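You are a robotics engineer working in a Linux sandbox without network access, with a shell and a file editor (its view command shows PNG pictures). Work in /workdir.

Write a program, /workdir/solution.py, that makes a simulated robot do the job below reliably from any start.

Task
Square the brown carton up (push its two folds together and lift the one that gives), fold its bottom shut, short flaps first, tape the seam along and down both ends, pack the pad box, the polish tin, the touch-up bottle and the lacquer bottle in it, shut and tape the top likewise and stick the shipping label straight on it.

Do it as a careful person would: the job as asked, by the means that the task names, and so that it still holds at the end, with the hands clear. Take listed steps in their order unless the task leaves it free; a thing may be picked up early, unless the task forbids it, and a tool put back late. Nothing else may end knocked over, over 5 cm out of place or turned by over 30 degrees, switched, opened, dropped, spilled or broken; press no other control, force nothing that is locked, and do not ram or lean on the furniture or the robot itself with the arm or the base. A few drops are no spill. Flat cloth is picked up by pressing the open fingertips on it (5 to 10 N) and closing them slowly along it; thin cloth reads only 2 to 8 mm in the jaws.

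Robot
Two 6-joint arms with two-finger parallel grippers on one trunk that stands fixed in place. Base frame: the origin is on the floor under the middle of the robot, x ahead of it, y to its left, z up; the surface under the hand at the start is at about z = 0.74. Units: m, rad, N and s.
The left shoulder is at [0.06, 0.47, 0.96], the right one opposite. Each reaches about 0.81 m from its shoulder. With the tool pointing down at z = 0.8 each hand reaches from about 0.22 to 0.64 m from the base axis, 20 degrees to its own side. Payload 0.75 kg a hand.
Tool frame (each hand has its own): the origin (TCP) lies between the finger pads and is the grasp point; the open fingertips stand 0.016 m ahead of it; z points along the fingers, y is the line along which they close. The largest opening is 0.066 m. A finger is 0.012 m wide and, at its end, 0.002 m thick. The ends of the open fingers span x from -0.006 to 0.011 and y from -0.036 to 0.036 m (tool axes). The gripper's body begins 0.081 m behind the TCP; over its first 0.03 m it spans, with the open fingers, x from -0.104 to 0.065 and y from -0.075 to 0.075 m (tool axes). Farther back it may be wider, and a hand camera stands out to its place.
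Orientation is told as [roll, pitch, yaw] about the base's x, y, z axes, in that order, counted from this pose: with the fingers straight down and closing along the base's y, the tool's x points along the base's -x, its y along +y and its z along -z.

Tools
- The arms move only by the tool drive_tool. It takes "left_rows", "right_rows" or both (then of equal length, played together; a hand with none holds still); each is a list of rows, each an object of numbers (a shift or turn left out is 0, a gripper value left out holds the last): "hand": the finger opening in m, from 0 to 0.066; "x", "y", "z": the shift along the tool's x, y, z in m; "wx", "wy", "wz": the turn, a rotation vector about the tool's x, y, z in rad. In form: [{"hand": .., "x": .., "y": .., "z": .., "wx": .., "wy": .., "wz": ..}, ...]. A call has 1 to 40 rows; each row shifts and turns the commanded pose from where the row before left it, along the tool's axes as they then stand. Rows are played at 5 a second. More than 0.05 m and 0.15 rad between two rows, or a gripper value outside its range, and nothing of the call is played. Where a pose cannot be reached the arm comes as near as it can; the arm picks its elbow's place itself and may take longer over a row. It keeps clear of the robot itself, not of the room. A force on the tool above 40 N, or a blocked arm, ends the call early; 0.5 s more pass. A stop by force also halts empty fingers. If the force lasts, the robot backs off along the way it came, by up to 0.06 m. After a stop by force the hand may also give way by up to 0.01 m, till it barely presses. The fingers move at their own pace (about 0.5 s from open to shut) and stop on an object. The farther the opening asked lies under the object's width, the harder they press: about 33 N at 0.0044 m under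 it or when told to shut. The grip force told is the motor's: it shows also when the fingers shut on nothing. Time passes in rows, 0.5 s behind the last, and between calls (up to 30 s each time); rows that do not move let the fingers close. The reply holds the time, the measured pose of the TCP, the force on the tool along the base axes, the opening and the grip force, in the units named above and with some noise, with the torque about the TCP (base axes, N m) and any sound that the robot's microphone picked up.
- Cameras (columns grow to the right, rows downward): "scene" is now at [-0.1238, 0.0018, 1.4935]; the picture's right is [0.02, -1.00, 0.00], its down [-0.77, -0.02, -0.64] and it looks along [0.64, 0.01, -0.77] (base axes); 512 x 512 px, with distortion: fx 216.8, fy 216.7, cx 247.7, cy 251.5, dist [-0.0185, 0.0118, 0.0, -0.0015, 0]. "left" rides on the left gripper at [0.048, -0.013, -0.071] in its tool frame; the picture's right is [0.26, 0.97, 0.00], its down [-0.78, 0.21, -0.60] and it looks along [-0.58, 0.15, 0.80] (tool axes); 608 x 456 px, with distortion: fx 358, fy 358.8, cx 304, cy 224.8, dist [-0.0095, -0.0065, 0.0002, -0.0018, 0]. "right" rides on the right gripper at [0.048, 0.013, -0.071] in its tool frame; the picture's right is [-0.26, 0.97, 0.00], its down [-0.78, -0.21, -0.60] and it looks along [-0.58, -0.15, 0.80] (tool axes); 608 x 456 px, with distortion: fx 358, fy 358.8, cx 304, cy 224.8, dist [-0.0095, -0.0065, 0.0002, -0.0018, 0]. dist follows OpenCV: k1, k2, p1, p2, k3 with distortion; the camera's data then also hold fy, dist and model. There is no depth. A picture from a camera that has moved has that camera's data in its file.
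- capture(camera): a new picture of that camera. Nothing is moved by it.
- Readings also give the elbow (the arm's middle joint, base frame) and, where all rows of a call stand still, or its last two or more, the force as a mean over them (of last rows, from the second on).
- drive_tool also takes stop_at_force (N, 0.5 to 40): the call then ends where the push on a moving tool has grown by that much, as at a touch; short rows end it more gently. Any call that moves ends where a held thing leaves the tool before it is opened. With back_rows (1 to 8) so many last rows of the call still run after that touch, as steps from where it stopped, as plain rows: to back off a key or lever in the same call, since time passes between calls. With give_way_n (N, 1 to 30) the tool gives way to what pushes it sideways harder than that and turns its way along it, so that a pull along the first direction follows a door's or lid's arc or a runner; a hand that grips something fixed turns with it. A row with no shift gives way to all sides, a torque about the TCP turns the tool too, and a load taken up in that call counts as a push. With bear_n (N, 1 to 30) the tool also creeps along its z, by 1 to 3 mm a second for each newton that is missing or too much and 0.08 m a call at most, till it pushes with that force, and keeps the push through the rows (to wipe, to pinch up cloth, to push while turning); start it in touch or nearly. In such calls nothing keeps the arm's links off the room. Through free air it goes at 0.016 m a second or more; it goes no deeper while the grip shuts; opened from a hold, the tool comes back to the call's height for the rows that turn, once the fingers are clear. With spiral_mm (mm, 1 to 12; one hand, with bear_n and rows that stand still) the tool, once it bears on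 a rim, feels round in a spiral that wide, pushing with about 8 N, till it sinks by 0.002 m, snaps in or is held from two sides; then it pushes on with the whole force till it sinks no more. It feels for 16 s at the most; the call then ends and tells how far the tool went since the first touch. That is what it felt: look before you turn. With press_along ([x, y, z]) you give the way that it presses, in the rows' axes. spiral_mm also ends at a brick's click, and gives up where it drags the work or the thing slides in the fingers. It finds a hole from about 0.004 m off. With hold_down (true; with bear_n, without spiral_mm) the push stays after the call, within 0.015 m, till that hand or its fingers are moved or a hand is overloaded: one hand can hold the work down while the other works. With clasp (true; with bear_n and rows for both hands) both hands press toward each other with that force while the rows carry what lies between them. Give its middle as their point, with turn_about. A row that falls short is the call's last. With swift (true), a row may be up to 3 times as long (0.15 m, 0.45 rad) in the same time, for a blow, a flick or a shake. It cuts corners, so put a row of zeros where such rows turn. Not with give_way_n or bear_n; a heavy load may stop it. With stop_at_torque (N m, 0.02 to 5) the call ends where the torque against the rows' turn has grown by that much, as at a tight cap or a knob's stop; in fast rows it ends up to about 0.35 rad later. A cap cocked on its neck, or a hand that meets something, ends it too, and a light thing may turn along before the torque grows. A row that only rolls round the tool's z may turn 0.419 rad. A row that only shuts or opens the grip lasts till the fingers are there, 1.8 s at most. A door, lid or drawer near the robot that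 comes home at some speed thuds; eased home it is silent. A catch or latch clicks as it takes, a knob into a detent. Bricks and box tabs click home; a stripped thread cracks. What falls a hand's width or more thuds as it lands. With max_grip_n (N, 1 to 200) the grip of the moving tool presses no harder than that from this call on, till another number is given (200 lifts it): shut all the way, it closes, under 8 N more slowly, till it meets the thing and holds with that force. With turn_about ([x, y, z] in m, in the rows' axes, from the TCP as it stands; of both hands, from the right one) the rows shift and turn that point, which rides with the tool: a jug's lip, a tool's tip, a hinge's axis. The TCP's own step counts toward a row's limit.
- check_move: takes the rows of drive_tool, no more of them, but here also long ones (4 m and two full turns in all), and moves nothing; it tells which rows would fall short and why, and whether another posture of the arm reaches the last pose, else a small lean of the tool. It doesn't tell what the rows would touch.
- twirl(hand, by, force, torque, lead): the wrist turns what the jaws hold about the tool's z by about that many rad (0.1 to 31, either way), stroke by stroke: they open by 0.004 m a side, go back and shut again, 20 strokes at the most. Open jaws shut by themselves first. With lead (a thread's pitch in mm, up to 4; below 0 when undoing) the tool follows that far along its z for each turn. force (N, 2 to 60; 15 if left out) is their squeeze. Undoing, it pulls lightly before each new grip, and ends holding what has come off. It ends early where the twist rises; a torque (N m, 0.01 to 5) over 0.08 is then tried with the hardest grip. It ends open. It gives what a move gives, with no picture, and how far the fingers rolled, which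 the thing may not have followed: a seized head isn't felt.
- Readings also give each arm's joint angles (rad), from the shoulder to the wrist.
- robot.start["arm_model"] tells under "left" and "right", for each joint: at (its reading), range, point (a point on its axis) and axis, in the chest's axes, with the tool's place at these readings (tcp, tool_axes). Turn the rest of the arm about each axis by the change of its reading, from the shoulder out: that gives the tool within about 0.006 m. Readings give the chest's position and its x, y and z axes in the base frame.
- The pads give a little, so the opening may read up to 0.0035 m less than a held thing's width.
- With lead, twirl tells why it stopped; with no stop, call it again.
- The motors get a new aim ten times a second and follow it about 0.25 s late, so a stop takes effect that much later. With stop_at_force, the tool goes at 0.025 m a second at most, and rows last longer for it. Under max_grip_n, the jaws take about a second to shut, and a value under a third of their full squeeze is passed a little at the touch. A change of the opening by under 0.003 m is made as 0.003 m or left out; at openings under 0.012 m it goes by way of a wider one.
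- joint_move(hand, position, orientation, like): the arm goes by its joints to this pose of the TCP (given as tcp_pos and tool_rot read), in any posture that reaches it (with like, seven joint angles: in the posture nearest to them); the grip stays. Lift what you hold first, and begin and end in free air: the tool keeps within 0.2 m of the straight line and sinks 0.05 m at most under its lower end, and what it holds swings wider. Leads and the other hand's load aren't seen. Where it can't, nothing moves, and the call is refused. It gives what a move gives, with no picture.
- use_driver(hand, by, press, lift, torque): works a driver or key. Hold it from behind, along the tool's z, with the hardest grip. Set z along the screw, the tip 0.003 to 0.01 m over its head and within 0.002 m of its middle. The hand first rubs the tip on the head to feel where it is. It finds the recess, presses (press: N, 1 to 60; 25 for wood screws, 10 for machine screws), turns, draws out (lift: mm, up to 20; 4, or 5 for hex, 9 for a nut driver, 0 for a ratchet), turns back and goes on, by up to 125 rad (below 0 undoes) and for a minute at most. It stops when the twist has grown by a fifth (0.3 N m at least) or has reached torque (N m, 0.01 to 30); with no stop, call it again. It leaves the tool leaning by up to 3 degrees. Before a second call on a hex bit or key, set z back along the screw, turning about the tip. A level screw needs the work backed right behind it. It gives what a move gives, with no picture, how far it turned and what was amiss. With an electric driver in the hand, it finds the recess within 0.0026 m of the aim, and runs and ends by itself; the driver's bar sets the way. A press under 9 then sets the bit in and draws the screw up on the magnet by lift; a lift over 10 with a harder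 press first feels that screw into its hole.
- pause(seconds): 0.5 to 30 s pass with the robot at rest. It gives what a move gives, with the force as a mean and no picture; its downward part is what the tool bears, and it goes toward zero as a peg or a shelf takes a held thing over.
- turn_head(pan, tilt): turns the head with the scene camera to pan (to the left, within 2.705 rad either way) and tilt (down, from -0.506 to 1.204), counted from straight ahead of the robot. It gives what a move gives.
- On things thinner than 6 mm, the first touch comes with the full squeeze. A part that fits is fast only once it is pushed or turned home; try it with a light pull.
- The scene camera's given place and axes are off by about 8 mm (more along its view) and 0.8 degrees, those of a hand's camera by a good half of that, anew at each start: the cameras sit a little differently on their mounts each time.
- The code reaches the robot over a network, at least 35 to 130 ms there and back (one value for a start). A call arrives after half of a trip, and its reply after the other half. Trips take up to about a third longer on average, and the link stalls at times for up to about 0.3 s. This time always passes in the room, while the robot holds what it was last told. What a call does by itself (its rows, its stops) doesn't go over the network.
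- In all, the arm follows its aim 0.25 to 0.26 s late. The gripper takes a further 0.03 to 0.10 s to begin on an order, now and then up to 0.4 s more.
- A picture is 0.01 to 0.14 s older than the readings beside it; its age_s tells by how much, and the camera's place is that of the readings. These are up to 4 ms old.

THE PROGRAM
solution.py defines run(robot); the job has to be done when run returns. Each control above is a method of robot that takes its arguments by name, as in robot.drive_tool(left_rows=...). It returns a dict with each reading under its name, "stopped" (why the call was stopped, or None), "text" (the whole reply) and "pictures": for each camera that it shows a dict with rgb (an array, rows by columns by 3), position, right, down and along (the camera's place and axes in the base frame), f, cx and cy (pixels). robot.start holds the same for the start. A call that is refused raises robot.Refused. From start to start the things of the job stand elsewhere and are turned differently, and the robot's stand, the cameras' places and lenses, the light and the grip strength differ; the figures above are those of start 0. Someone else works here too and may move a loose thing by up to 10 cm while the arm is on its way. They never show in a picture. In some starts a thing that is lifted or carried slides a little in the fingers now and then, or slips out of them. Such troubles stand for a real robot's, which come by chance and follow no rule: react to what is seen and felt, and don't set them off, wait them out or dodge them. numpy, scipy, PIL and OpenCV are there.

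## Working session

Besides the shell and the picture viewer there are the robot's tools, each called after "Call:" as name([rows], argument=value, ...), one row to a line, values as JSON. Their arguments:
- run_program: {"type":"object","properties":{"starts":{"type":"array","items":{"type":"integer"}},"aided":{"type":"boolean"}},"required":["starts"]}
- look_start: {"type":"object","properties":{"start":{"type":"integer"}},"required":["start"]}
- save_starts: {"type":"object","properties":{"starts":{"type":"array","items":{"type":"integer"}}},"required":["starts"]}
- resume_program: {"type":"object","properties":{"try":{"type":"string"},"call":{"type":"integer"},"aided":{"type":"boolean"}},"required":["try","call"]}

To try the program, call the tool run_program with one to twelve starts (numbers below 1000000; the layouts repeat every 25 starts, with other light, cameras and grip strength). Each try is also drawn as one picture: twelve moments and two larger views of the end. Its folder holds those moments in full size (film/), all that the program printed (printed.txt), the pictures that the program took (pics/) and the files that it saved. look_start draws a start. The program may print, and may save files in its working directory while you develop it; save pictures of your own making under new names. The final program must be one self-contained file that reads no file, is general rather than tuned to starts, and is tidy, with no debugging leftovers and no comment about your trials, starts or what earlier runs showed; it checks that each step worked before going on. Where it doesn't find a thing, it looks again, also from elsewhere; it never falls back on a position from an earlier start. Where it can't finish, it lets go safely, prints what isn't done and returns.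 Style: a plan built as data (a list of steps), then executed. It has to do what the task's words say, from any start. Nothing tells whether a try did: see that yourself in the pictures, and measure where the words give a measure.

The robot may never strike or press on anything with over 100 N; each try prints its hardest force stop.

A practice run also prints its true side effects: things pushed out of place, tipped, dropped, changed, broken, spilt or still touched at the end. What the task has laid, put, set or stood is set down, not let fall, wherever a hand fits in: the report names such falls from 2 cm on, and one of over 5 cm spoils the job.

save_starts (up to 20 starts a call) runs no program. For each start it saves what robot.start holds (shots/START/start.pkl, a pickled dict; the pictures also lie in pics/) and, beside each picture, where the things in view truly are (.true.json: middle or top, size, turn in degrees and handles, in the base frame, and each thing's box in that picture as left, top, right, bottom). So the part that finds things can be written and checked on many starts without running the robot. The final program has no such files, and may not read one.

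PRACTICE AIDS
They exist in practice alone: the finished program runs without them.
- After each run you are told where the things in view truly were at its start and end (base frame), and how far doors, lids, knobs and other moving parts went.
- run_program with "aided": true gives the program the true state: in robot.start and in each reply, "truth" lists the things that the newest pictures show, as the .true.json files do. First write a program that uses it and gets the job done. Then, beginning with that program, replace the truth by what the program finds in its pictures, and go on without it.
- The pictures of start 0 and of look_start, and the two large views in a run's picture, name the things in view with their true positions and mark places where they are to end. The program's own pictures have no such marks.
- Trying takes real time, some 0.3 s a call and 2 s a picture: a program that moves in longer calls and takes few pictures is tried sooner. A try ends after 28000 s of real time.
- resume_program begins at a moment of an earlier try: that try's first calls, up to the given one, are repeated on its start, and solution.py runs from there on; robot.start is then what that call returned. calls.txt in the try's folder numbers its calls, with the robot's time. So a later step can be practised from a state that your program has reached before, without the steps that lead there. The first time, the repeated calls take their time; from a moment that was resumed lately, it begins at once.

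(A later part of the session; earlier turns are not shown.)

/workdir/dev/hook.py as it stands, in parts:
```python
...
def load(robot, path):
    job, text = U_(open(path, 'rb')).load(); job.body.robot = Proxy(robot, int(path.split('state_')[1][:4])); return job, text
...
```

```bash
cd /workdir && cat dev/hook.py dev/sim.py dev/vo.py dev/mont.py dev/exp.py
```

```text
# ======== dev only
import pickle, glob, time, traceback, sys, io
np.set_printoptions(suppress=True, linewidth=200, precision=3)
LOGF = [None]; JOB = [None]; LASTFIT = [None]; WATCH = []
def log(*a):
    if LOGF[0] is None: LOGF[0] = open('log.txt', 'w')
    print(*a, file=LOGF[0], flush=True)
def short(n): return n.replace('brown carton', 'c').replace(' ', '_')
def caller(k=2, n=2):
    f, o = sys._getframe(k), []
    while f and len(o) < n:
        if f.f_code.co_name not in ('g', 'call', 'play', 'follow', 'take', 'snap', '<listcomp>', '<genexpr>'): o.append(f.f_code.co_name)
        f = f.f_back
    return '<'.join(o)
class Proxy:
    def __init__(s, robot, n=0):
        s._r = robot; s.start = robot.start; s.Refused = robot.Refused; s.n = n; s.T = {}; s.ncap = 0; s.last = robot.start; s.seen = {}; s.note(robot.start, '')
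    def note(s, r, name):
        if not r.get('truth'): return
        s.T = {short(x['name']): x for x in r['truth']}
        for k, x in s.T.items():
            if 'centre' in x and 'yaw' in x:
                o = s.seen.get(k); held = JOB[0] and any(short(t.name) in k for t, _ in JOB[0].held.values())
                if o and not held and not o[2] and (norm(vec(*o[0]['centre']) - x['centre']) > .004 or abs(o[0].get('tilt', 0) - x.get('tilt', 0)) > 8) and (k != 'c' or 'sweep' not in caller(3, 1)):
                    log('   MOVED #%d-%d' % (o[1], s.n), k, o[0]['centre'], o[0]['yaw'], '->', x['centre'], x['yaw'], 'tilt', x.get('tilt'), caller(3, 3))
                s.seen[k] = x, s.n, held
    def __getattr__(s, name):
        if name.startswith('_'): raise AttributeError(name)
        f = getattr(s._r, name)
        def call(**k):
            r = f(**k); s.n += 1; s.note(r, name)
            if name == 'capture':
                c = k['camera']; pickle.dump(dict(cam=c, tag=caller(2, 2), n=s.n, pic=r['pictures'][c], rep={a: v for a, v in s.last.items() if a not in ('pictures', 'text', 'truth')}, truth=r.get('truth')), open('cap%03d.pkl' % s.ncap, 'wb')); s.ncap += 1
            else:
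                s.last = r
                for l in r['text'].split('\n'):
                    if l and not l.startswith(('left_', 'right_', 'time:', 'chest ', 'head pan', 'left joints allow', 'right joints allow', 'stops so far', 'truth')): log('   > #%d' % s.n, l[:200], '|', caller(2, 2))
            return r
        return call
def mm(v): return '(%s)' % ' '.join('%d' % round(x * 1000) for x in v)
def carton_truth():
    t = JOB[0].body.robot.T; o = sorted('%s=%d' % (''.join(w[0] for w in n.replace('back', 'k').split('_')[1:3]), x['now']) for n, x in t.items() if 'now' in x and (abs(x['now']) > 1.5 or 'wall' in n) and 'back_wall' not in n and 'right_wall' not in n)
    if 'c_left_wall' in t and 'c_right_wall' in t and t['c_left_wall']['now'] > 45: o.append('mid' + mm((vec(*t['c_left_wall']['centre']) + t['c_right_wall']['centre']) / 2))
    if 'c' in t: o.append('c%s y%d t%d' % (mm(t['c']['centre']), t['c']['yaw'], t['c']['tilt']))
    return ' '.join(o)
def thing_truth(name):
    x = next((x for k, x in JOB[0].body.robot.T.items() if k.endswith(short(name))), None)
    if not x: return None
    if 'gun' in name: return level(*x['centre'], x['yaw']) * level(.1415, -.0505, 0, 0), x['tilt']
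    return level(*x['centre'][:2], x['foot_top_z'][0], x['yaw'] + 90 * ('label' in name)), x['tilt']
def stamp(): r = JOB[0].body.robot; return '#%d c%d' % (r.n, r.ncap)
def _wrap(name):
    f = getattr(Body, name)
    def g(self, *a, **k):
        try: return f(self, *a, **k)
        finally:
            if JOB[0] is not None and not (name == 'wait' and (a or [k.get('seconds')])[0] < 1):
                for c in WATCH: self.robot.capture(camera=c)
                log('  ', stamp(), caller(2, 1), ','.join('%.3g' % v for v in a[2][-1]) if name == 'sweep' else 'wait', carton_truth(), '| miss', *[mm(self.miss(s)) for s in SIDES], 'op', mm([self.opening(s) for s in SIDES]), roller_truth())
    setattr(Body, name, g)
_wrap('sweep'); _wrap('wait')
_fit = fit
def fit(views, model, guess, *a, **k):
    r = _fit(views, model, guess, *a, **k); who = caller(2, 1)
    LASTFIT[0] = r
    if who != 'measure' and JOB[0]: log('   fit', stamp(), who, 'sup %.2f seen %d' % (r.support, r.seen), r.values[:9])
    return r
_measure = measure
def measure(thing, views, guess, *a, **k):
    r = _measure(thing, views, guess, *a, **k); t = thing_truth(thing.name); f = LASTFIT[0]
    log('   meas', stamp(), caller(2, 2), thing.name, 'sup %.2f seen %d' % (f.support, f.seen), r and '%s y%d' % (mm(r.p), r.yaw), t and ('err %s y%.1f' % (mm(r.p - t[0].p), 0 if is_round(thing) else wrap(r.yaw - t[0].yaw, 180)) if r else 'guess off %s' % mm(guess.p - t[0].p)), t and 'tilt %d' % t[1])
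    return r
_hunt = hunt
def hunt(job, thing, views):
    r = _hunt(job, thing, views); t = thing_truth(thing.name)
    log('   hunt', stamp(), thing.name, *['%s y%d' % (mm(f.p[:2]), f.yaw) for f in r[:3]], '| true', t and '%s y%d' % (mm(t[0].p), t[0].yaw)); return r
_look = look_at_carton
def look_at_carton(job, *a):
    r = None
    try: r = _look(job, *a); return r
    finally: log('   LOOK', stamp(), mm(job.carton.p), 'y%.1f' % job.carton.yaw, None if r is None else np.round(r).astype(int), '| true', carton_truth())
_carry = carry
def carry(job, good, side, hold, goal):
    log('   carry', good.name, side, 'lean %d' % np.degrees(np.arccos(-hold.R[2, 2])), mm(job.places[good.name].p), '->', mm(goal.p)); _carry(job, good, side, hold, goal)
_let_go = let_go
def let_go(job):
    log('   LET GO', stamp(), 't=%d' % job.body.reply['time']); _let_go(job)
_print = print
class P_(pickle.Pickler):
    def persistent_id(s, o):
        if isinstance(o, Thing): return next(k for k, v in globals().items() if v is o)
        if (isinstance(o, type) or callable(o)) and getattr(o, '__name__', None) in globals() and globals()[o.__name__] is o: return o.__name__
class U_(pickle.Unpickler):
    def persistent_load(s, n): return globals()[n]
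def save(job, text):
    r = job.body.robot; job.body.robot = None; rep = job.body.reply; job.body.reply = {k: v for k, v in rep.items() if k != 'pictures'}
    with open('state_%04d_%d.pkl' % (r.n, round(rep['left_tcp_pos'][0] * 1e4) * 100000 + round(abs(rep['right_tcp_pos'][1]) * 1e4)), 'wb') as f: P_(f).dump((job, text))
    job.body.robot = r; job.body.reply = rep
def load(robot, path):
    job, text = U_(open(path, 'rb')).load(); job.body.robot = Proxy(robot, int(path.split('state_')[1][:4])); return job, text
def carry_on(job, steps):
    for step in steps:
        save(job, step.text); log('##', step.text, stamp(), 't=%d' % job.body.reply['time'])
        def action(job, *a):
            try: step.action(job, *a)
            except (Failure, job.body.robot.Refused) as f:
                log('   FAIL', stamp(), f, '@', '>'.join(x.name for x in traceback.extract_tb(sys.exc_info()[2])[1:] if x.name not in ('g', 'require', 'call'))); raise
        if not carry_out(job, step._replace(action=action, tries=min(step.tries, TRIES))):
            print('Not done:', step.text); return False
        if step.text == UNTIL: break
    save(job, 'end'); log('## end', stamp(), 't=%d' % job.body.reply['time']); return True
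def begin(robot):
    if RESUME is None: job, text = Job(Proxy(robot)), PLAN[0].text
    else: job, text = load(robot, glob.glob('/workdir/runs/%03d_start*/state_%04d_*.pkl' % RESUME if len(RESUME) == 2 else '/workdir/runs/%03d_start%d/state_%04d_*.pkl' % RESUME)[0])
    JOB[0] = job; return job, text
def run(robot):
    job, text = begin(robot); texts = [s.text for s in PLAN]
    if carry_on(job, PLAN[texts.index(FROM or text):]): print('done')
RESUME = None; FROM = None; UNTIL = None; TRIES = 9
def stepwise(n_rows, cams=()):
    """split sweeps of the named callers into short pieces, with logs"""
    play = Body.play
    def g(self, tracks, **k):
        L = max(map(len, tracks.values()))
        if not any(w in caller(2, 3) for w in SPLIT): return play(self, tracks, **k)
        for i in range(0, L, n_rows):
            play(self, {s: t[i:i + n_rows] for s, t in tracks.items()}, **k)
            for c in cams: self.robot.capture(camera=c)
            log('     .', stamp(), i, EXTRA[0]())
    Body.play = g
SPLIT = []; EXTRA = [lambda: carton_truth() + ' | ' + ' '.join(mm(JOB[0].body.miss(s)) for s in SIDES)]
def true_box():
    t = JOB[0].body.robot.seen; T = JOB[0].body.robot.T; job = JOB[0]
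    if job.carton and 'c_left_wall' in T and 'c_right_wall' in T:
        a, b = vec(*T['c_left_wall']['centre']), vec(*T['c_right_wall']['centre']); yaw = job.carton.yaw + wrap(azimuth_of(a - b) - job.carton.yaw, 180)
        job.true_box = level(*((a + b) / 2)[:2], job.carton.p[2], yaw)
    return getattr(job, 'true_box', None)
def roller_truth():
    job = JOB[0]; t = job.body.robot.T.get('red_tape_gun'); box = true_box()
    if not t or not box or 'left' not in job.held or job.held['left'][0] is not GUN or 'handles' not in t: return ''
    mine = job.body.tool('left') * job.held['left'][1].inverse
    def res(v):
        g = nudged(mine, v); return np.r_[(g.at(-.1415, .0505, 0) - t['centre']) / .0005, (g.at(-.2345, .0335, 0) - t['handles'][0]) / .0005, (np.degrees(np.arccos(g.R[2, 2])) - t['tilt']) / .5, v[:3] / .05]
    g = nudged(mine, least_squares(res, np.zeros(6)).x); L = box.inverse * g
    return 'ROLLER %s pitch %d roll %d yaw %d | mine %s' % (mm(L.p - UP * CARD), np.degrees(np.arctan2(-L.R[2, 0], -L.R[0, 0])), np.degrees(np.arcsin(L.R[2, 2])), np.degrees(np.arcsin(L.R[0, 2])), mm(job.carton.local(mine.p) - UP * CARD))
LAGS = []
_take = Body.take
def take(self, reply):
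    _take(self, reply)
    for s, a in self.arms.items():
        if a.aim_known:
            aim = joints_near(s, a.aim, a.as_read(a.q))
            if aim is not None: LAGS.append(dict(n=self.robot.n, side=s, who=caller(2, 2), aim=aim, read=a.read_joints(reply), q=a.as_read(a.q), slack=a.slack.copy(), trim=a.trim.copy(), force=a.force, mass=a.load.mass, w=weight_torques(posture(s, a.q))))
Body.take = take
_save = save
def save(job, text): _save(job, text); pickle.dump(LAGS, open('lags.pkl', 'wb'))
# offline logic test: fake kinematic robot, vision replaced by the truth; reports failures and least gaps per step
import glob,sys,pickle,time,traceback
for f in sorted(glob.glob('/workdir/src/*.py')): exec(compile(open(f).read(),f,'exec'))
exec(open('/workdir/dev/lay.py').read().split("if __name__")[0])
s_=open('/workdir/dev/off.py').read(); exec(s_[s_.index('class Fake'):])
np.set_printoptions(suppress=True,linewidth=200,precision=3)
LEAF=pickle.load(open('/workdir/dev/leaf.pkl','rb'))
def simulate(n):
    o=lay(n); F=Fake(startof(n)); job=Job(F); b=job.body; out=[]
    T={g.name:level(*o[g.name]['centre'][:2],TABLE,o[g.name]['yaw']) for g in GOODS}
    x=o.get('red tape gun',dict(centre=[.474,.363,.769],yaw=9)); T[GUN.name]=level(*x['centre'],x['yaw'])*level(.1415,-.0505,0,0)
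    x=o['shipping label']; T['label']=level(*x['centre'],x['yaw']+90)
    yaw=o['brown carton inside']['yaw']+90; p=vec(*o['brown carton back wall']['centre'])+heading(yaw+90)*.14; T['carton']=level(p[0],p[1],TABLE,yaw)
    G=globals(); G.update(ORIG)
    class V: frame=None
    Eyes.snap=lambda s,c:V(); Eyes.calibrate=lambda s,v,sh,f:(f,.9)
    G['hunt']=lambda job,th,v:[T[th.name]]
    G['measure']=lambda th,v,g,*a:T[th.name] if norm(T[th.name].p-g.p)<.03 else g
    def lac(job,shape_for,gs,sp): watch(job,job.carton.place(corners_of(shape_for(*gs[0])).mean(0))); return vec(*gs[0])
    G['look_at_carton']=lac
    G['fit']=lambda v,m,g,*a:Fit(vec(*g),.9,100,0)
    def sg(job,side,frame,h,**k): T[job.held[side][0].name]=frame; ORIG['set_good'](job,side,frame,h,**k); F.held[side]=0
    G['set_good']=sg
    def pg(job,good,side,hold): F.held[side]=good.spans[0][1][1]*2; ORIG['pick_good'](job,good,side,hold)
    G['pick_good']=pg
    def ca(job,good,side,hold,goal): info.append('%s:%s%d'%(good.name[:3],side[0],np.degrees(np.arccos(-hold.R[2,2])))); ORIG['carry'](job,good,side,hold,goal)
    G['carry']=ca
    def tg(job): F.held['left']=.02; ORIG['take_gun'](job); F.held['left']=0
    G['take_gun']=tg
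    def pp(job,l): r=ORIG['plan_pinch'](job,l); info.append('pinch%d/%d'%r); return r
    G['plan_pinch']=pp
    class S(list):
        def __contains__(s,x): return True
    b.sounds=S(); worst={}; info=[]
    leaf=block(level(*LEAF[n][0],LEAF[n][1])*Frame(ZERO,turn_about((0,1,0),27)),(0,.01),(-.21,.21),(0,.297)) if n not in (5,6,13) else block(Frame(vec(.7,0,.74),turn_about((0,1,0),27)),(0,.01),(-.3,.3),(0,.297))
    play=Body.play
    def spy(tracks,**k):
        L=max(map(len,tracks.values())); fn=sys._getframe(2).f_code.co_name
        for i in range(0,L,2):
            balls={s:b.arms[s].balls(*((tracks[s][min(i,len(tracks[s])-1)][:2]) if s in tracks else ())) for s in SIDES}
            names=['deck','foot','foot','post','leaf']+[k for k,bs in b.things.items() if k not in('carton','backdrop','unknown') for _ in bs]; blocks=FIXTURES[1:]+[leaf]+[x for k,bs in b.things.items() if k not in('carton','backdrop','unknown') for x in bs]
            for s in tracks:
                for nm,g in list(zip(names,gaps_to_blocks(balls[s],blocks)))+[('arm',gap_between(*balls.values()))]:
                    if nm=='foot' or (nm=='label' and b.arms[s].load.balls.size==4) or (nm in (x.name for x in GOODS) and fn in('pick_good','set_good','carry')) or (nm==GUN.name and fn in('take_gun','put_gun_back','glide')) or (nm=='label' and fn=='peel_label'): continue
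                    key=(cur[0],s[0],nm[:6])
                    if g<worst.get(key,LIM): worst[key]=g
        play(b,tracks,**k)
    b.play=spy; cur=['']; t0=time.time()
    for i,st in enumerate(PLAN):
        cur[0]='%d%s'%(i,st.action.__name__[:10])
        try: st.action(job,*st.arguments)
        except Failure as f:
            out.append('FAIL %s: %s @%s'%(cur[0],f,'>'.join('%s:%d'%(x.name,x.lineno) for x in traceback.extract_tb(sys.exc_info()[2])[1:-1]))); break
    return '%2d t=%d cpu=%d %s %s | %s'%(n,F.t,time.time()-t0,' '.join(info),' '.join(out),' '.join('%s/%s/%s=%d'%(*k,v*1e3) for k,v in worst.items()))
LIM=.004
ORIG={k:globals()[k] for k in('set_good','pick_good','carry','take_gun','plan_pinch')}
if __name__=='__main__':
    from multiprocessing import Pool
    with Pool(2,maxtasksperchild=1) as p:
        for r in p.imap(simulate,[int(a) for a in sys.argv[1:]] or range(25)): print(r,flush=True)
# offline vision harness: exec after src
import glob,pickle,sys,time,os
for f in sorted(glob.glob('/workdir/src/*.py')): exec(compile(open(f).read(),f,'exec'))
np.set_printoptions(suppress=True,linewidth=200,precision=4)
def caps(run,st='*'): return [pickle.load(open(f,'rb')) for f in sorted(glob.glob(glob.glob('/workdir/runs/%03d_start%s'%(run,st))[0]+'/cap*.pkl'))]
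def startof(n): return pickle.load(open('/workdir/shots/%d/start.pkl'%n,'rb'))
class R_: pass
def eyes_for(n):
    r=R_(); r.start=startof(n); return Eyes(Body(r))
def view(e,d):
    e.body.reply=d['rep']; v=View(e,d['cam'],d['pic']); v.rgb=d['pic']['rgb']; v.truth={x['name'].replace('brown carton','c').replace(' ','_'):x for x in d.get('truth') or []}; v.tag=d.get('tag'); return v
def shot(n):
    e=eyes_for(n); s=e.body.reply; import json
    t=json.load(open(glob.glob('/workdir/shots/%d/pics/*scene.true.json'%n)[0]))
    return e,view(e,dict(rep=s,cam='scene',pic=s['pictures']['scene'],truth=t if isinstance(t,list) else t['things']))
def zoom(v,p,r=60,size=300,draw=None,img=None):
    u=v.project(np.array([p],float))[0]; k=size/(2*r); M=np.array([[k,0,size/2-k*u[0]],[0,k,size/2-k*u[1]]])
    im=cv2.warpAffine(np.ascontiguousarray(v.rgb[:,:,::-1]) if img is None else img,M,(size,size),flags=cv2.INTER_CUBIC)
    if im.ndim==2: im=cv2.cvtColor((im*255).clip(0,255).astype(np.uint8),cv2.COLOR_GRAY2BGR)
    for pts,col in draw or []:
        for q in pts: cv2.circle(im,tuple(int(x) for x in np.round((M@np.r_[q,1])*8)),8,col,-1,cv2.LINE_AA,3)
    return im
def sheet(ims,cols):
    ims=list(ims)
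    while len(ims)%cols: ims.append(ims[0]*0)
    cv2.imwrite('/tmp/m.png',np.vstack([np.hstack(ims[i:i+cols]) for i in range(0,len(ims),cols)]))
def true_flat(vs):
    t={}
    for v in vs: t.update(v.truth)
    a,c=(vec(*t[k]['centre']) for k in ('c_back_bottom_flap','c_back_top_flap')); yaw=azimuth_of(c-a)
    y2=t['c_inside']['yaw']+90; yaw=y2+np.clip(wrap(yaw-y2),-.5,.5)
    ps=[vec(*t[k]['centre'])+heading(yaw+90)*d for k,d in (('c_back_wall',.1399),('c_left_wall',-.030),('c',0),('c_back_top_flap',.1399),('c_back_bottom_flap',.1399)) if k in t]
    p=np.mean(ps,0); return level(p[0],p[1],TABLE,yaw)
def outl(v,shape,r=2):
    o=Outline(v,shape,v.frame,4); c=corners_of(shape); u=v.project(o.points(c)); vis=np.isfinite(v.sample(o.colours,u[:,None])[:,0]); o.match(v,u,r); m=v.project(o.points(c)); return [(u[vis],(0,0,255)),(m-o.normals*o.errors(v,c,v.frame)[:,None],(0,255,0))]
def whole(v,draw,sc=.5):
    im=np.ascontiguousarray(v.rgb[:,:,::-1]).copy(); im[v.hidden]=im[v.hidden]//2+np.array([60,0,0],np.uint8)
    for pts,col in draw:
        for q in pts: cv2.circle(im,tuple(int(x) for x in np.round(q*8)),12,col,-1,cv2.LINE_AA,3)
    if v.camera=='scene': im=cv2.resize(im[130:358,96:400],(608,456))
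    return cv2.resize(im,None,fx=sc,fy=sc,interpolation=cv2.INTER_AREA)
def rectify(v,frame,xs,ys,res,grid=.01):
    X,Y=np.meshgrid(np.arange(*xs,res),np.arange(ys[1],ys[0],-res)); u=v.project(frame.place(np.stack([X,Y,0*X],-1))).astype(np.float32)
    im=cv2.remap(np.ascontiguousarray(v.rgb[:,:,::-1]),u,None,cv2.INTER_CUBIC)
    for x in np.arange(math.ceil(xs[0]/grid),xs[1]/grid):
        for y in np.arange(math.ceil(ys[0]/grid),ys[1]/grid): cv2.circle(im,(round((x*grid-xs[0])/res),round((ys[1]-y*grid)/res)),1,(255,0,0) if x==0 or y==0 else (0,200,255),-1)
    return im
def calibrated(run,st):
    e=eyes_for(st); C=caps(run,st); vs=[view(e,d) for d in C]; cal=[v for v in vs if v.tag in('cal','first','second')]; f,r=e.calibrate(cal,FLAT.shape,true_flat(cal))
    for v in vs: v.align(e.errors)
    return e,vs
def true_frame(t,name):
    x=t[name.replace(' ','_')]
    if 'gun' in name: return level(*x['centre'],x['yaw'])*level(.1415,-.0505,0,0)
    if 'label' in name: return level(*x['centre'],x['yaw']+90)
    return level(*x['centre'][:2],TABLE,x['yaw'])
import sys,pickle,glob,cv2,numpy as np
a=sys.argv[1].split(':')
run=glob.glob('/workdir/runs/%03d_start%s'%(int(a[0]),a[1] if len(a)>1 else '*'))[0]
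sc=float(sys.argv[2]); cols=int(sys.argv[3])
fs=sorted(glob.glob(run+'/cap*.pkl'))
idx=[int(a) for a in sys.argv[4:]] or range(len(fs))
ims=[]
for i in idx:
    d=pickle.load(open(fs[i],'rb')); im=np.ascontiguousarray(d['pic']['rgb'][:,:,::-1])
    if d['cam']!='scene': im=cv2.rotate(im,cv2.ROTATE_180)
    else: im=cv2.resize(im[130:358,96:400],(608,456),interpolation=cv2.INTER_CUBIC)
    im=cv2.resize(im,None,fx=sc,fy=sc,interpolation=cv2.INTER_AREA if sc<1 else cv2.INTER_CUBIC)
    cv2.putText(im,'%d %s %s'%(i,d['cam'][0],d['tag']),(4,14),0,0.45,(0,255,255),1); ims.append(im)
while len(ims)%cols: ims.append(ims[0]*0)
cv2.imwrite('/tmp/m.png',np.vstack([np.hstack(ims[i:i+cols]) for i in range(0,len(ims),cols)]))
TRIES = 3
```

```bash
cd /workdir && for s in 10 16; do echo "=== $s"; sed -n '/## set the goods/,$p' runs/078_start$s/log.txt | cut -c1-190 | head -60; done
```

```text
=== 10
## set the goods aside #125 c40 t=208
   carry pad box right lean 7 (396 -124 740) -> (500 -490 740)
   meas #128 c41 confirm<pick_good pad box sup 1.00 seen 121 (395 -125 740) y0 err (-1 -1 0) y-0.1 tilt 0
   meas #144 c42 confirm<carry pad box sup 0.61 seen 119 (502 -490 740) y-160 err (3 -1 0) y0.5 tilt 0
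   carry touch-up bottle right lean 9 (578 -301 740) -> (410 -550 740)
   meas #147 c43 confirm<pick_good touch-up bottle sup 0.74 seen 103 (578 -300 740) y0 err (3 1 0) y0.0 tilt 0
   meas #164 c44 confirm<carry touch-up bottle sup 0.67 seen 102 (408 -551 740) y-27 err (4 -1 0) y0.0 tilt 0
   carry lacquer bottle right lean 9 (537 -131 740) -> (500 -610 740)
   meas #167 c45 confirm<pick_good lacquer bottle sup 0.73 seen 102 (538 -130 740) y0 err (1 2 0) y0.0 tilt 0
   meas #184 c46 confirm<carry lacquer bottle sup 0.51 seen 100 (500 -612 740) y-47 err (5 -2 0) y0.0 tilt 0
   carry polish tin left lean 19 (570 136 740) -> (380 24 752)
   meas #187 c47 confirm<pick_good polish tin sup 0.87 seen 91 (570 136 740) y0 err (-2 0 0) y0.0 tilt 0
   meas #200 c48 confirm<carry polish tin sup 0.54 seen 83 (377 28 752) y-75 err (-4 1 0) y0.0 tilt 0
   carry polish tin right lean 9 (377 28 752) -> (410 -670 740)
   meas #204 c49 confirm<pick_good polish tin sup 0.59 seen 94 (379 28 752) y-75 err (-2 1 0) y0.0 tilt 0
   > #211 stopped in row 7 (right hand): the held thing left the tool; the commanded pose is now the measured one | pick_good<carry
   FAIL #211 c49 stopped in row 7 (right hand): the held thing left the tool; the commanded pose is now the measured one @ set_goods_aside>carry>carry>pick_good>follow>play>take>take
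   LET GO #211 c49 t=354
   FAIL #219 c49 the polish tin is out of reach @ set_goods_aside
   LET GO #219 c49 t=362
   hunt #227 c52 polish tin | true (379 27 752) y-76
   hunt #234 c55 polish tin | true (379 27 752) y-76
   hunt #241 c58 polish tin | true (379 27 752) y-76
   FAIL #241 c58 the polish tin is not to be seen @ set_goods_aside>find
   LET GO #241 c58 t=389
=== 16
## set the goods aside #126 c40 t=206
   carry pad box right lean 0 (534 -123 740) -> (500 -490 740)
   meas #129 c41 confirm<pick_good pad box sup 0.80 seen 115 (535 -122 740) y77 err (2 5 0) y0.9 tilt 0
   meas #144 c42 confirm<carry pad box sup 0.63 seen 113 (503 -490 740) y-2 err (5 5 0) y1.0 tilt 0
   carry touch-up bottle right lean 29 (619 -75 740) -> (410 -550 740)
   meas #147 c43 confirm<pick_good touch-up bottle sup 0.79 seen 116 (618 -75 740) y0 err (1 5 0) y0.0 tilt 0
   meas #163 c44 confirm<carry touch-up bottle sup 0.71 seen 115 (408 -552 740) y17 err (5 2 0) y0.0 tilt 0
   carry lacquer bottle right lean 39 (557 35 740) -> (500 -610 740)
   meas #166 c45 confirm<pick_good lacquer bottle sup 0.71 seen 105 (558 34 740) y0 err (1 5 0) y0.0 tilt 0
   meas #182 c46 confirm<carry lacquer bottle sup 0.55 seen 101 (497 -612 740) y27 err (6 1 0) y0.0 tilt 0
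   carry polish tin left lean 29 (663 161 740) -> (383 78 752)
   meas #185 c47 confirm<pick_good polish tin sup 0.82 seen 72 (662 161 740) y0 err (-2 7 0) y0.0 tilt 0
   meas #202 c48 confirm<carry polish tin sup 0.49 seen 75 (382 77 752) y-44 err (-3 6 0) y0.0 tilt 0
   carry polish tin right lean 19 (382 77 752) -> (410 -670 740)
   meas #206 c49 confirm<pick_good polish tin sup 0.41 seen 86 None guess off (-3 6 0) tilt 0
   FAIL #206 c49 the polish tin is not where it was @ set_goods_aside>carry>carry>pick_good>confirm
   LET GO #206 c49 t=348
   hunt #215 c52 polish tin | true (385 71 752) y59
   hunt #222 c55 polish tin | true (385 71 752) y59
   hunt #229 c58 polish tin | true (385 71 752) y59
   FAIL #229 c58 the polish tin is not to be seen @ set_goods_aside>find
   LET GO #229 c58 t=377
   hunt #238 c61 polish tin | true (385 71 752) y59
   hunt #245 c64 polish tin | true (385 71 752) y59
   hunt #252 c67 polish tin | true (385 71 752) y59
   FAIL #252 c67 the polish tin is not to be seen @ set_goods_aside>find
   LET GO #252 c67 t=404
```

```bash
cd /workdir && cat runs/078_start18/printed.txt | head -20; cat runs/078_start2/printed.txt | head; sed -n '/## tape the top/,/## stick/p' runs/078_start18/log.txt | cut -c1-230 | head -70
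```

```text
Trying to square the carton up: the carton springs back too far.
Trying to tape the top: stopped in row 3 (left hand): the force on the tool passed its limit at 40 N (the readings are from after the stop); the commanded pose is now the measured one.
Trying to stick the label on: a hand fell short.
done
done
## tape the top #789 c246 t=1461
   fit #794 c249 attempt sup 0.93 seen 572 [ -0.      0.     -0.062  92.243 102.92   51.647  85.655  54.157]
   LOOK #794 c249 (347 -36 842) y42.8 [ 92 103  52  86  54] | true fb=90 ft=52 kb=90 kt=51 lb=89 lt=89 lw=87 rb=89 rt=90 mid(348 -34 792) c(399 -85 792) y-137 t90
   meas #801 c251 inspect<find tape gun sup 0.86 seen 406 (602 292 769) y6 err (0 -3 0) y-0.3 tilt 0
   meas #804 c252 confirm<take_gun tape gun sup 0.88 seen 160 (602 293 769) y6 err (0 -2 0) y-0.2 tilt 0
   #811 c252 take_gun wait fb=90 ft=52 kb=90 kt=51 lb=89 lt=89 lw=87 rb=89 rt=90 c(399 -85 792) y-137 t90 | miss (0 1 -1) (-3 2 -1) op (22 66) 
   #813 c252 take_gun wait fb=90 ft=52 kb=90 kt=51 lb=89 lt=89 lw=87 rt=90 mid(348 -34 792) c(399 -85 792) y-137 t90 | miss (0 1 -4) (-4 2 -1) op (22 66) ROLLER (382 89 -45) pitch 133 roll 49 yaw 31 | mine (379 92 -49)
   fit #818 c254 measure_grasp sup 0.60 seen 141 [ 0.007 -0.024 -0.017  0.     0.001 -0.001]
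   fit #821 c255 approach_carton sup 0.80 seen 44 [-0.006  0.003 -2.087]
   fit #823 c257 measure_grasp sup 0.72 seen 162 [-0.004 -0.011 -0.014 -0.001  0.     0.001]
   > #824 stopped in row 3 (left hand): the force on the tool passed its limit at 40 N (the readings are from after the stop); the commanded pose is now the measured one | sweep<roll
   #824 c257 roll -0.13,-0.043,92,0,0 fb=90 ft=52 kb=90 kt=51 lb=89 lt=89 lw=87 rb=89 rt=90 mid(348 -34 792) c(399 -85 792) y-137 t90 | miss (0 0 0) (0 0 0) op (22 66) ROLLER (-137 4 -34) pitch 91 roll 0 yaw 0 | mine (-133 5 -34)
   FAIL #824 c257 stopped in row 3 (left hand): the force on the tool passed its limit at 40 N (the readings are from after the stop); the commanded pose is now the measured one @ tape_seam>lay_tape>roll>sweep>follow>play>take>tak
   LET GO #824 c257 t=1513
   fit #841 c260 attempt sup 0.86 seen 553 [  0.     -0.      0.104  92.339 106.202  51.708  85.59   53.769]
   LOOK #841 c260 (347 -36 842) y42.9 [ 92 106  52  86  54] | true ft=52 kb=90 kt=51 lb=89 lt=89 lw=87 rb=89 rt=90 mid(348 -34 792) c(399 -85 792) y-137 t90
   meas #848 c262 inspect<find tape gun sup 0.88 seen 435 (601 288 769) y5 err (0 -2 0) y-0.2 tilt 0
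   meas #851 c263 confirm<take_gun tape gun sup 0.88 seen 170 (600 289 769) y6 err (-1 -1 0) y0.0 tilt 0
   #855 c263 take_gun wait ft=52 kb=90 kt=51 lb=89 lt=89 lw=87 rb=89 rt=90 mid(348 -34 792) c(399 -85 792) y-137 t90 | miss (-1 0 -2) (-1 -2 -1) op (22 66) 
   #857 c263 take_gun wait ft=52 kb=90 kt=51 lb=89 lt=89 lw=87 rb=89 rt=90 mid(348 -34 792) c(399 -85 792) y-137 t90 | miss (-3 1 -6) (-1 -2 -1) op (22 66) ROLLER (377 89 -46) pitch 132 roll 49 yaw 30 | mine (372 93 -52)
   fit #862 c265 measure_grasp sup 0.63 seen 135 [ 0.005 -0.044 -0.019 -0.001  0.001  0.   ]
   fit #865 c266 approach_carton sup 0.80 seen 41 [-0.006  0.003 -2.157]
   fit #867 c268 measure_grasp sup 0.72 seen 161 [-0.005 -0.004 -0.016 -0.001  0.     0.001]
   #868 c268 roll -0.13,-0.043,92,0,0 ft=52 kb=90 kt=51 lb=89 lt=89 lw=87 rb=89 rt=90 mid(348 -34 792) c(399 -85 792) y-137 t90 | miss (0 0 -4) (-1 -2 0) op (22 66) ROLLER (-130 0 -45) pitch 91 roll 0 yaw -1 | mine (-129 1 -46)
   #871 c268 lay_tape 0.065,0,0,20 ft=90 kb=90 kt=90 lb=89 lt=90 lw=87 rb=89 rt=90 mid(350 -34 792) c(401 -84 792) y-136 t90 | miss (1 0 2) (-6 2 0) op (22 65) ROLLER (-133 -1 -41) pitch 90 roll 0 yaw 1 | mine (-129 -1 -41)
   #872 c268 roll -0.118,-0.043,92,0,0 ft=90 kb=90 kt=90 lb=89 lt=90 lw=87 rb=89 rt=90 mid(350 -34 792) c(401 -84 792) y-136 t90 | miss (1 0 -1) (-6 2 0) op (22 65) ROLLER (-123 -1 -43) pitch 90 roll -1 yaw 0 | mine (-118 -1 -44)
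   > #873 heard: rip | sweep<roll
   #873 c268 roll -0.115,-0.043,92,5.5,0 ft=90 kb=90 kt=90 lb=89 lt=90 lw=87 rb=89 rt=90 mid(350 -34 792) c(401 -84 792) y-136 t90 | miss (7 3 1) (-6 2 0) op (22 65) ROLLER (-114 -3 -43) pitch 89 roll 0 yaw 0 | mine (-107 -2 -42)
   > #874 heard: rip | sweep<roll
   #874 c268 roll -0.115,-0.012,92,5.5,1 ft=90 kb=90 kt=90 lb=89 lt=90 lw=87 rb=89 rt=90 mid(350 -34 792) c(402 -84 792) y-136 t90 | miss (9 5 -3) (-6 2 0) op (22 65) ROLLER (-114 0 -17) pitch 88 roll 0 yaw 0 | mine (-103 1 -15)
   #875 c268 roll -0.115,-0.004,92,0,1 ft=90 kb=90 kt=90 lb=89 lt=90 lw=87 rb=89 rt=90 mid(350 -34 792) c(402 -84 792) y-136 t90 | miss (3 1 4) (-6 2 0) op (22 65) ROLLER (-118 -1 0) pitch 90 roll -1 yaw 0 | mine (-112 -2 1)
   > #876 heard: rip | sweep<roll
   #876 c268 roll -0.088,0.012,92,0,-7 ft=90 kb=90 kt=90 lb=89 lt=90 lw=87 rb=89 rt=90 mid(350 -34 792) c(402 -84 792) y-136 t90 | miss (5 3 0) (-6 2 0) op (22 65) ROLLER (-90 2 11) pitch 89 roll 0 yaw 0 | mine (-82 0 12)
   #877 c268 roll -0.091,0.012,92,0,-14 ft=90 kb=90 kt=90 lb=89 lt=90 lw=87 rb=89 rt=90 mid(350 -34 792) c(402 -84 792) y-136 t90 | miss (4 4 -2) (-6 2 0) op (22 65) ROLLER (-96 3 11) pitch 92 roll 0 yaw 1 | mine (-96 2 10)
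   #878 c268 roll -0.091,0.012,92,0,-16.8 ft=90 kb=90 kt=90 lb=89 lt=90 lw=87 rb=89 rt=90 mid(350 -34 792) c(402 -84 792) y-136 t90 | miss (0 3 -2) (-6 2 0) op (22 65) ROLLER (-94 7 11) pitch 93 roll 0 yaw 0 | mine (-97 3 10)
   #879 c268 roll -0.091,0.012,92,0,-20.3 ft=90 kb=90 kt=90 lb=89 lt=92 lw=87 rb=89 rt=91 mid(350 -34 792) c(402 -84 792) y-136 t90 | miss (-5 2 -3) (-6 2 0) op (22 65) ROLLER (-91 5 11) pitch 93 roll 0 yaw 0 | mine (-98 2 9)
   > #880 heard: rip | sweep<roll
   #880 c268 roll -0.069,0.012,88,0,-14 ft=90 kb=90 kt=90 lb=89 lt=92 lw=87 rb=89 rt=91 mid(350 -34 792) c(402 -84 792) y-136 t90 | miss (-7 1 -3) (-6 2 0) op (22 65) ROLLER (-68 6 11) pitch 88 roll 0 yaw -1 | mine (-73 4 9)
   #881 c268 lay_tape -0.03,-0.16,0.05,0 ft=90 kb=90 kt=90 lb=89 lt=92 lw=87 rb=89 rt=91 mid(350 -34 792) c(402 -84 792) y-136 t90 | miss (-6 1 -2) (2 0 1) op (22 66) ROLLER (-66 7 11) pitch 88 roll 0 yaw -1 | mine (-73 4 10)
   > #882 heard: rip, rip | sweep<roll
   #882 c268 roll -0.047,0.012,80.3,0,-14 ft=90 kb=90 kt=90 lb=89 lt=92 lw=87 rb=89 rt=91 mid(350 -34 792) c(402 -84 792) y-136 t90 | miss (-6 2 -2) (1 0 1) op (22 66) ROLLER (-45 2 12) pitch 79 roll 0 yaw 0 | mine (-43 -1 10)
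   > #883 heard: rip | sweep<roll
   #883 c268 roll -0.025,0.012,72.7,0,-13.4 ft=90 kb=90 kt=90 lb=89 lt=92 lw=87 rb=89 rt=91 mid(350 -34 792) c(402 -84 792) y-136 t90 | miss (-4 2 -2) (1 0 1) op (22 66) ROLLER (-24 2 11) pitch 72 roll 0 yaw 0 | mine (-22 0 10)
   > #884 heard: rip | sweep<roll
   #884 c268 roll -0.003,0.012,65,0,-12.5 ft=90 kb=90 kt=90 lb=89 lt=92 lw=87 rb=89 rt=91 mid(350 -34 792) c(402 -84 792) y-136 t90 | miss (-3 2 -1) (1 0 1) op (22 66) ROLLER (-4 -2 11) pitch 64 roll 0 yaw 0 | mine (0 -2 10)
   > #885 heard: rip | sweep<roll
   #885 c268 roll 0.019,0.012,58.4,0,-11.6 ft=90 kb=90 kt=90 lb=89 lt=92 lw=87 rb=89 rt=91 mid(350 -34 792) c(402 -84 792) y-136 t90 | miss (-2 2 -2) (0 0 2) op (22 66) ROLLER (15 0 11) pitch 57 roll 0 yaw 0 | mine (19 -1 9)
   > #886 heard: rip | sweep<roll
   #886 c268 roll 0.041,0.012,51.9,0,-10.8 ft=90 kb=90 kt=90 lb=89 lt=92 lw=87 rb=89 rt=91 mid(350 -34 792) c(402 -84 792) y-136 t90 | miss (-3 0 -4) (0 0 2) op (22 66) ROLLER (31 1 11) pitch 49 roll 0 yaw 0 | mine (38 0 8)
   > #887 heard: rip, rip | sweep<roll
   #887 c268 roll 0.063,0.012,45.5,0,-9.88 ft=90 kb=90 kt=90 lb=89 lt=92 lw=87 rb=89 rt=91 mid(350 -34 792) c(402 -84 792) y-136 t90 | miss (-2 0 -4) (0 -1 2) op (22 66) ROLLER (57 -2 11) pitch 43 roll 0 yaw 0 | mine (64 -2 7)
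   > #888 heard: rip | sweep<roll
   #888 c268 roll 0.085,0.012,39,0,-9 ft=90 kb=90 kt=90 lb=89 lt=92 lw=87 rb=89 rt=91 mid(350 -34 792) c(402 -84 792) y-136 t90 | miss (-1 0 -3) (0 -1 3) op (22 66) ROLLER (79 -2 12) pitch 37 roll 0 yaw 0 | mine (86 -1 6)
   #889 c268 lay_tape -0.05,0,0,15 ft=90 kb=90 kt=90 lb=89 lt=92 lw=87 rb=89 rt=91 mid(350 -34 792) c(402 -84 792) y-136 t90 | miss (-1 0 -3) (0 -1 0) op (22 66) ROLLER (79 -3 12) pitch 37 roll 0 yaw 0 | mine (87 -1 6)
   > #890 heard: rip | sweep<roll
   #890 c268 roll 0.121,-0.011,35,0,-1 ft=90 kb=90 kt=90 lb=89 lt=92 lw=87 rb=89 rt=91 mid(350 -34 792) c(402 -84 792) y-136 t90 | miss (2 3 -1) (0 -1 0) op (22 66) ROLLER (121 -2 -10) pitch 33 roll 0 yaw 0 | mine (126 -1 -13)
   > #891 heard: rip | sweep<roll
   #891 c268 roll 0.115,-0.011,35,-6.5,-1 ft=90 kb=90 kt=90 lb=89 lt=92 lw=87 rb=89 rt=91 mid(350 -34 792) c(402 -84 792) y-136 t90 | miss (-6 -6 -5) (0 -1 0) op (23 66) ROLLER (116 2 -27) pitch 39 roll 0 yaw 0 | mine (106 3 -15)
   > #892 heard: rip | sweep<roll
   #892 c268 roll 0.115,-0.04,35,-6.5,-1 ft=90 kb=90 kt=90 lb=89 lt=92 lw=87 rb=89 rt=91 mid(350 -34 792) c(402 -84 792) y-136 t90 | miss (-5 -5 2) (0 -1 0) op (23 66) ROLLER (117 0 -48) pitch 39 roll 0 yaw 0 | mine (106 0 -35)
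   > #893 heard: snap, rip, snap | sweep<roll
   #893 c268 roll 0.135,0.03,58,0,0 ft=90 kb=90 kt=90 lb=89 lt=92 lw=87 rb=89 rt=90 mid(350 -34 792) c(402 -84 792) y-136 t90 | miss (1 2 -3) (0 -1 0) op (23 66) ROLLER (152 0 21) pitch 63 roll 0 yaw 0 | mine (137 1 27)
   #894 c268 lay_tape -0.03,-0.16,0.05,0 ft=90 kb=90 kt=90 lb=89 lt=92 lw=87 rb=89 rt=90 mid(350 -34 792) c(402 -84 792) y-136 t90 | miss (1 2 0) (0 -1 -1) op (23 66) ROLLER (152 -1 23) pitch 63 roll 0 yaw 0 | mine (138 0 29)
   fit #905 c271 attempt sup 0.86 seen 594 [  0.002  -0.001   0.795  92.4   102.747  84.804  86.635  86.904]
   LOOK #905 c271 (349 -36 842) y43.7 [ 92 103  85  87  87] | true fb=90 ft=90 kt=90 lt=92 lw=87 rt=90 mid(350 -34 792) c(402 -84 792) y-136 t90
## stick the label on #905 c271 t=1688
```

```bash
cd /workdir && export OMP_NUM_THREADS=1 OPENBLAS_NUM_THREADS=1 && python - <<'E'
import pickle,numpy as np
np.set_printoptions(suppress=True,linewidth=200,precision=3)
L=pickle.load(open('runs/078_start18/lags.pkl','rb'))
for d in L:
    if d['side']=='left' and (815<=d['n']<=828 or 862<=d['n']<=876): print(d['n'],d['who'],d['read'],d['aim']-d['read'])
for i in (256,257,267,268):
    d=pickle.load(open('runs/078_start18/cap%03d.pkl'%i,'rb')); print(i,d['n'],d['cam'],d['rep']['left_ft_force'],d['rep']['left_joint angles'])
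E
sed -n 822,827p runs/078_start18/calls.txt | cut -c1-300; ls runs/078_start18 | grep -v -e cap -e state
```

```text
815 glide<shift [ 0.495  0.054  1.703 -0.137  1.286 -2.475] [-0.003 -0.038 -0.01  -0.005 -0.009 -0.002]
816 wait<measure_grasp [ 0.495  0.053  1.7   -0.137  1.29  -2.476] [-0.003 -0.038 -0.006 -0.005 -0.013 -0.001]
819 travel<approach [ 1.437  0.799  0.583 -0.452  1.252  0.671] [-0.001 -0.027  0.014 -0.012 -0.013  0.014]
820 wait<approach_carton [ 1.438  0.801  0.585 -0.454  1.255  0.674] [-0.002 -0.028  0.012 -0.009 -0.015  0.011]
826 anchor<let_go [ 1.432  0.789  0.68  -0.466  1.188  0.698] [-0.    -0.031 -0.016 -0.006  0.002  0.006]
827 grip<let_go [ 1.432  0.788  0.682 -0.466  1.187  0.698] [-0.    -0.031 -0.018 -0.006  0.003  0.006]
828 glide<let_go [ 1.432  0.788  0.682 -0.466  1.187  0.698] [-0.    -0.031 -0.018 -0.006  0.003  0.006]
863 travel<approach [ 1.439  0.768  0.653 -0.475  1.203  0.703] [-0.003 -0.004 -0.03   0.     0.008 -0.004]
864 wait<approach_carton [ 1.44   0.771  0.65  -0.477  1.206  0.702] [-0.003 -0.008 -0.027  0.002  0.004 -0.003]
868 sweep<roll [ 1.422  0.73   0.841 -0.507  1.064  0.778] [-0.003 -0.056 -0.005 -0.009 -0.012  0.006]
869 settle<lay_tape [ 1.421  0.727  0.84  -0.507  1.063  0.781] [-0.003 -0.059 -0.002 -0.007 -0.013  0.005]
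870 travel<approach [ 1.421  0.725  0.84  -0.508  1.063  0.781] [-0.003 -0.057 -0.002 -0.006 -0.013  0.005]
871 sweep<lay_tape [ 1.421  0.721  0.844 -0.509  1.061  0.783] [-0.003 -0.053 -0.007 -0.005 -0.011  0.003]
872 sweep<roll [ 1.401  0.687  0.911 -0.504  1.02   0.783] [-0.002 -0.054 -0.012 -0.003 -0.004 -0.007]
873 sweep<roll [ 1.387  0.675  0.928 -0.504  1.018  0.771] [-0.037 -0.048 -0.011 -0.026  0.009 -0.058]
874 sweep<roll [ 1.387  0.668  0.851 -0.49   1.103  0.735] [-0.03  -0.045 -0.036 -0.018  0.016 -0.071]
875 sweep<roll [ 1.393  0.681  0.775 -0.464  1.143  0.694] [ 0.003 -0.019 -0.02  -0.005 -0.003  0.009]
876 sweep<roll [ 1.345  0.612  0.857 -0.438  1.121  0.657] [ 0.006 -0.036 -0.011  0.     0.     0.023]
256 823 scene [0.5, -6.6, 0.9] [1.436, 0.805, 0.0, 0.579, -0.452, 1.257, 0.672]
257 839 scene [1.1, -1.8, -5.8] [1.194, 0.035, 0.0, 1.714, -0.361, 1.18, -0.592]
267 867 scene [-0.3, -0.8, 0.0] [1.44, 0.773, 0.0, 0.649, -0.475, 1.206, 0.7]
268 903 scene [4.4, -7.4, -1.6] [1.325, -0.079, 0.0, 2.039, -0.866, 0.874, -0.923]
822 1512.4 s capture
823 1512.5 s capture
824 1513.7 s drive_tool
825 1514.5 s joint_move
826 1515.3 s joint_move
827 1516.7 s drive_tool
calls.txt
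film
film.png
lags.pkl
log.txt
pics
printed.txt
solution.py
```

```bash
cd /workdir && for s in 0 13 22 2 18 5; do echo "=== $s"; sed -n "/## fold the bottom's short/,/## fold the bottom's long/p" runs/078_start$s/log.txt | grep -v -e 'fit #' | cut -c1-200 | head -9; done
```

```text
=== 0
## fold the bottom's short flaps #361 c108 t=651
   LOOK #366 c111 (342 11 912) y43.0 [ 87   0 -45   0 -41] | true fb=-44 kb=-40 lw=87 mid(343 10 861) c(296 64 861) y-137 t90
   #372 c114 bend_flaps 0,0.06,0.008,0,1 fb=-44 kb=-40 kt=1 lw=87 mid(343 10 861) c(296 64 861) y-137 t90 | miss (2 1 2) (1 2 2) op (30 30) 
   #377 c114 bend_flaps 149,0.047,0,6,0 fb=-44 kb=-40 lb=146 lw=91 rb=140 mid(340 4 862) c(281 46 863) y-127 t90 | miss (0 -1 0) (-4 -1 1) op (0 0) 
   #378 c114 bend_flaps wait fb=-44 kb=-40 lb=147 lw=91 rb=144 mid(342 6 864) c(283 48 864) y-127 t90 | miss (2 2 0) (-5 -1 3) op (0 0) 
   #379 c114 bend_flaps 0,0.07,0.03,0,0 fb=-44 kb=-40 lb=89 lw=90 rb=87 mid(352 5 861) c(289 41 861) y-120 t90 | miss (-1 1 0) (3 -1 -1) op (0 0) 
   LOOK #384 c117 (351 6 912) y59.1 [ 91  94 -44  91 -40] | true fb=-44 kb=-40 lb=89 lw=90 rb=87 mid(352 5 861) c(289 41 861) y-120 t90
## fold the bottom's long flaps #384 c117 t=724
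=== 13
## fold the bottom's short flaps #471 c137 t=870
   LOOK #476 c140 (341 13 912) y43.0 [ 90  -1 -47   0 -42] | true fb=-47 kb=-41 lw=90 mid(340 11 861) c(291 64 861) y-137 t90
   #482 c143 bend_flaps 0,0.06,0.008,0,1 fb=-47 kb=-41 kt=2 lw=90 mid(340 11 861) c(291 64 861) y-137 t90 | miss (1 -1 3) (0 -1 2) op (30 31) 
   #488 c143 bend_flaps 149,0.047,0,6,0 fb=-47 kb=-41 lb=146 lw=91 rb=136 mid(339 6 861) c(282 49 862) y-129 t90 | miss (1 1 1) (-3 0 3) op (0 0) 
   #489 c143 bend_flaps wait fb=-47 kb=-41 lb=148 lw=91 rb=144 mid(342 8 864) c(284 51 864) y-128 t90 | miss (4 4 -1) (-4 0 4) op (0 0) 
   #490 c143 bend_flaps 0,0.07,0.03,0,0 fb=-47 kb=-41 lb=89 lw=90 rb=87 mid(350 6 861) c(289 45 861) y-123 t90 | miss (1 2 0) (3 1 1) op (0 0) 
   LOOK #495 c146 (352 9 912) y57.3 [ 91  93 -47  91 -42] | true fb=-47 kb=-41 lb=89 lw=90 rb=87 mid(350 6 861) c(289 45 861) y-123 t90
## fold the bottom's long flaps #495 c146 t=950
=== 22
## fold the bottom's short flaps #475 c150 t=832
   LOOK #480 c153 (339 13 912) y42.1 [ 90   2 -45   0 -46] | true fb=-44 kb=-45 lw=89 mid(340 10 861) c(293 63 861) y-138 t90
   #486 c156 bend_flaps 0,0.06,0.008,0,1 fb=-44 kb=-45 lw=89 mid(340 10 861) c(293 63 861) y-138 t90 | miss (1 2 2) (0 -1 3) op (30 30) 
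   #490 c156 bend_flaps 149,0.047,0,6,0 fb=-44 kb=-44 lb=145 lw=92 rb=140 mid(338 7 861) c(279 48 861) y-128 t90 | miss (1 0 2) (-4 0 0) op (0 0) 
   #491 c156 bend_flaps wait fb=-44 kb=-44 lb=146 lw=91 rb=144 mid(341 7 863) c(282 49 863) y-127 t90 | miss (2 1 0) (-6 -1 2) op (0 0) 
   #492 c156 bend_flaps 0,0.07,0.03,0,0 fb=-44 kb=-44 lb=88 lw=90 rb=87 mid(347 6 861) c(286 44 861) y-123 t90 | miss (-2 0 0) (1 -1 1) op (0 0) 
   LOOK #497 c159 (345 10 912) y57.2 [ 91  88 -45  90 -46] | true fb=-44 kb=-44 lb=88 lw=90 rb=87 mid(347 6 861) c(286 44 861) y-123 t90
## fold the bottom's long flaps #497 c159 t=909
=== 2
## fold the bottom's short flaps #325 c96 t=568
   LOOK #330 c99 (343 12 912) y41.4 [ 89   1 -48  -1 -49] | true fb=-47 kb=-49 lw=87 mid(344 18 861) c(297 73 861) y-138 t90
   #336 c102 bend_flaps 0,0.06,0.008,0,1 fb=-47 kb=-49 lw=87 mid(344 18 861) c(297 73 861) y-138 t90 | miss (0 1 4) (1 1 1) op (30 30) 
   #342 c102 bend_flaps 149,0.047,0,6,0 fb=-47 kb=-49 lb=148 lw=90 rb=146 mid(344 19 861) c(296 73 861) y-139 t90 | miss (4 5 -2) (-3 -1 1) op (0 0) 
   #343 c102 bend_flaps wait fb=-47 kb=-49 lb=148 lw=90 rb=146 mid(344 19 861) c(296 73 862) y-139 t90 | miss (4 5 -2) (-4 -1 3) op (0 0) 
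   #344 c102 bend_flaps 0,0.07,0.03,0,0 fb=-47 kb=-49 lb=90 lw=90 rb=89 mid(344 20 861) c(296 73 861) y-139 t90 | miss (0 2 -2) (1 0 0) op (0 0) 
   LOOK #349 c105 (344 14 912) y41.1 [ 91  90 -48  88 -48] | true fb=-47 kb=-49 lb=90 lw=90 rb=89 mid(344 20 861) c(296 73 861) y-139 t90
## fold the bottom's long flaps #349 c105 t=645
=== 18
## fold the bottom's short flaps #433 c138 t=735
   LOOK #438 c141 (341 14 912) y40.5 [ 88   1 -46   0 -46] | true fb=-45 kb=-45 lw=88 mid(341 16 861) c(296 71 861) y-139 t90
   #444 c144 bend_flaps 0,0.06,0.008,0,1 fb=-45 kb=-45 lw=88 mid(341 16 861) c(296 71 861) y-139 t90 | miss (0 0 5) (0 2 1) op (30 30) 
   #450 c144 bend_flaps 149,0.047,0,6,0 fb=-45 kb=-45 lb=148 lw=89 rb=146 mid(340 17 862) c(292 71 862) y-137 t90 | miss (3 4 -4) (-3 0 2) op (0 0) 
   #451 c144 bend_flaps wait fb=-45 kb=-45 lb=148 lw=89 rb=147 mid(340 18 862) c(292 71 862) y-137 t90 | miss (3 5 -5) (-4 0 4) op (0 0) 
   #452 c144 bend_flaps 0,0.07,0.03,0,0 fb=-45 kb=-45 lb=90 lw=89 rb=89 mid(342 18 861) c(293 71 861) y-136 t90 | miss (0 1 -4) (0 1 2) op (0 0) 
   LOOK #457 c147 (341 16 912) y43.7 [ 90  93 -46  88 -46] | true fb=-45 kb=-45 lb=90 lw=89 rb=89 mid(342 18 861) c(293 71 861) y-136 t90
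## fold the bottom's long flaps #457 c147 t=811
=== 5
## fold the bottom's short flaps #429 c131 t=751
   LOOK #434 c134 (340 14 912) y41.6 [ 87   1 -47   0 -47] | true fb=-47 kb=-48 lw=87 mid(339 19 861) c(294 75 861) y-138 t90
   #440 c137 bend_flaps 0,0.06,0.008,0,1 fb=-47 kb=-48 lw=87 mid(339 19 861) c(294 75 861) y-138 t90 | miss (-1 -2 0) (-1 2 0) op (30 30) 
   #446 c137 bend_flaps 149,0.047,0,6,0 fb=-47 kb=-48 lb=148 lw=90 rb=145 mid(340 20 861) c(289 72 861) y-136 t90 | miss (5 3 1) (-2 0 1) op (0 0) 
   #447 c137 bend_flaps wait fb=-47 kb=-48 lb=148 lw=90 rb=146 mid(340 20 861) c(290 72 862) y-136 t90 | miss (5 3 -1) (-4 0 3) op (0 0) 
   #448 c137 bend_flaps 0,0.07,0.03,0,0 fb=-47 kb=-48 lb=89 lw=89 rb=88 mid(342 20 861) c(291 71 861) y-135 t90 | miss (-2 2 -1) (0 2 -1) op (0 0) 
   LOOK #453 c140 (342 15 912) y44.8 [ 90  92 -46  77 -47] | true fb=-47 kb=-48 lb=89 lw=89 rb=88 mid(342 20 861) c(291 71 861) y-135 t90
## fold the bottom's long flaps #453 c140 t=829
```

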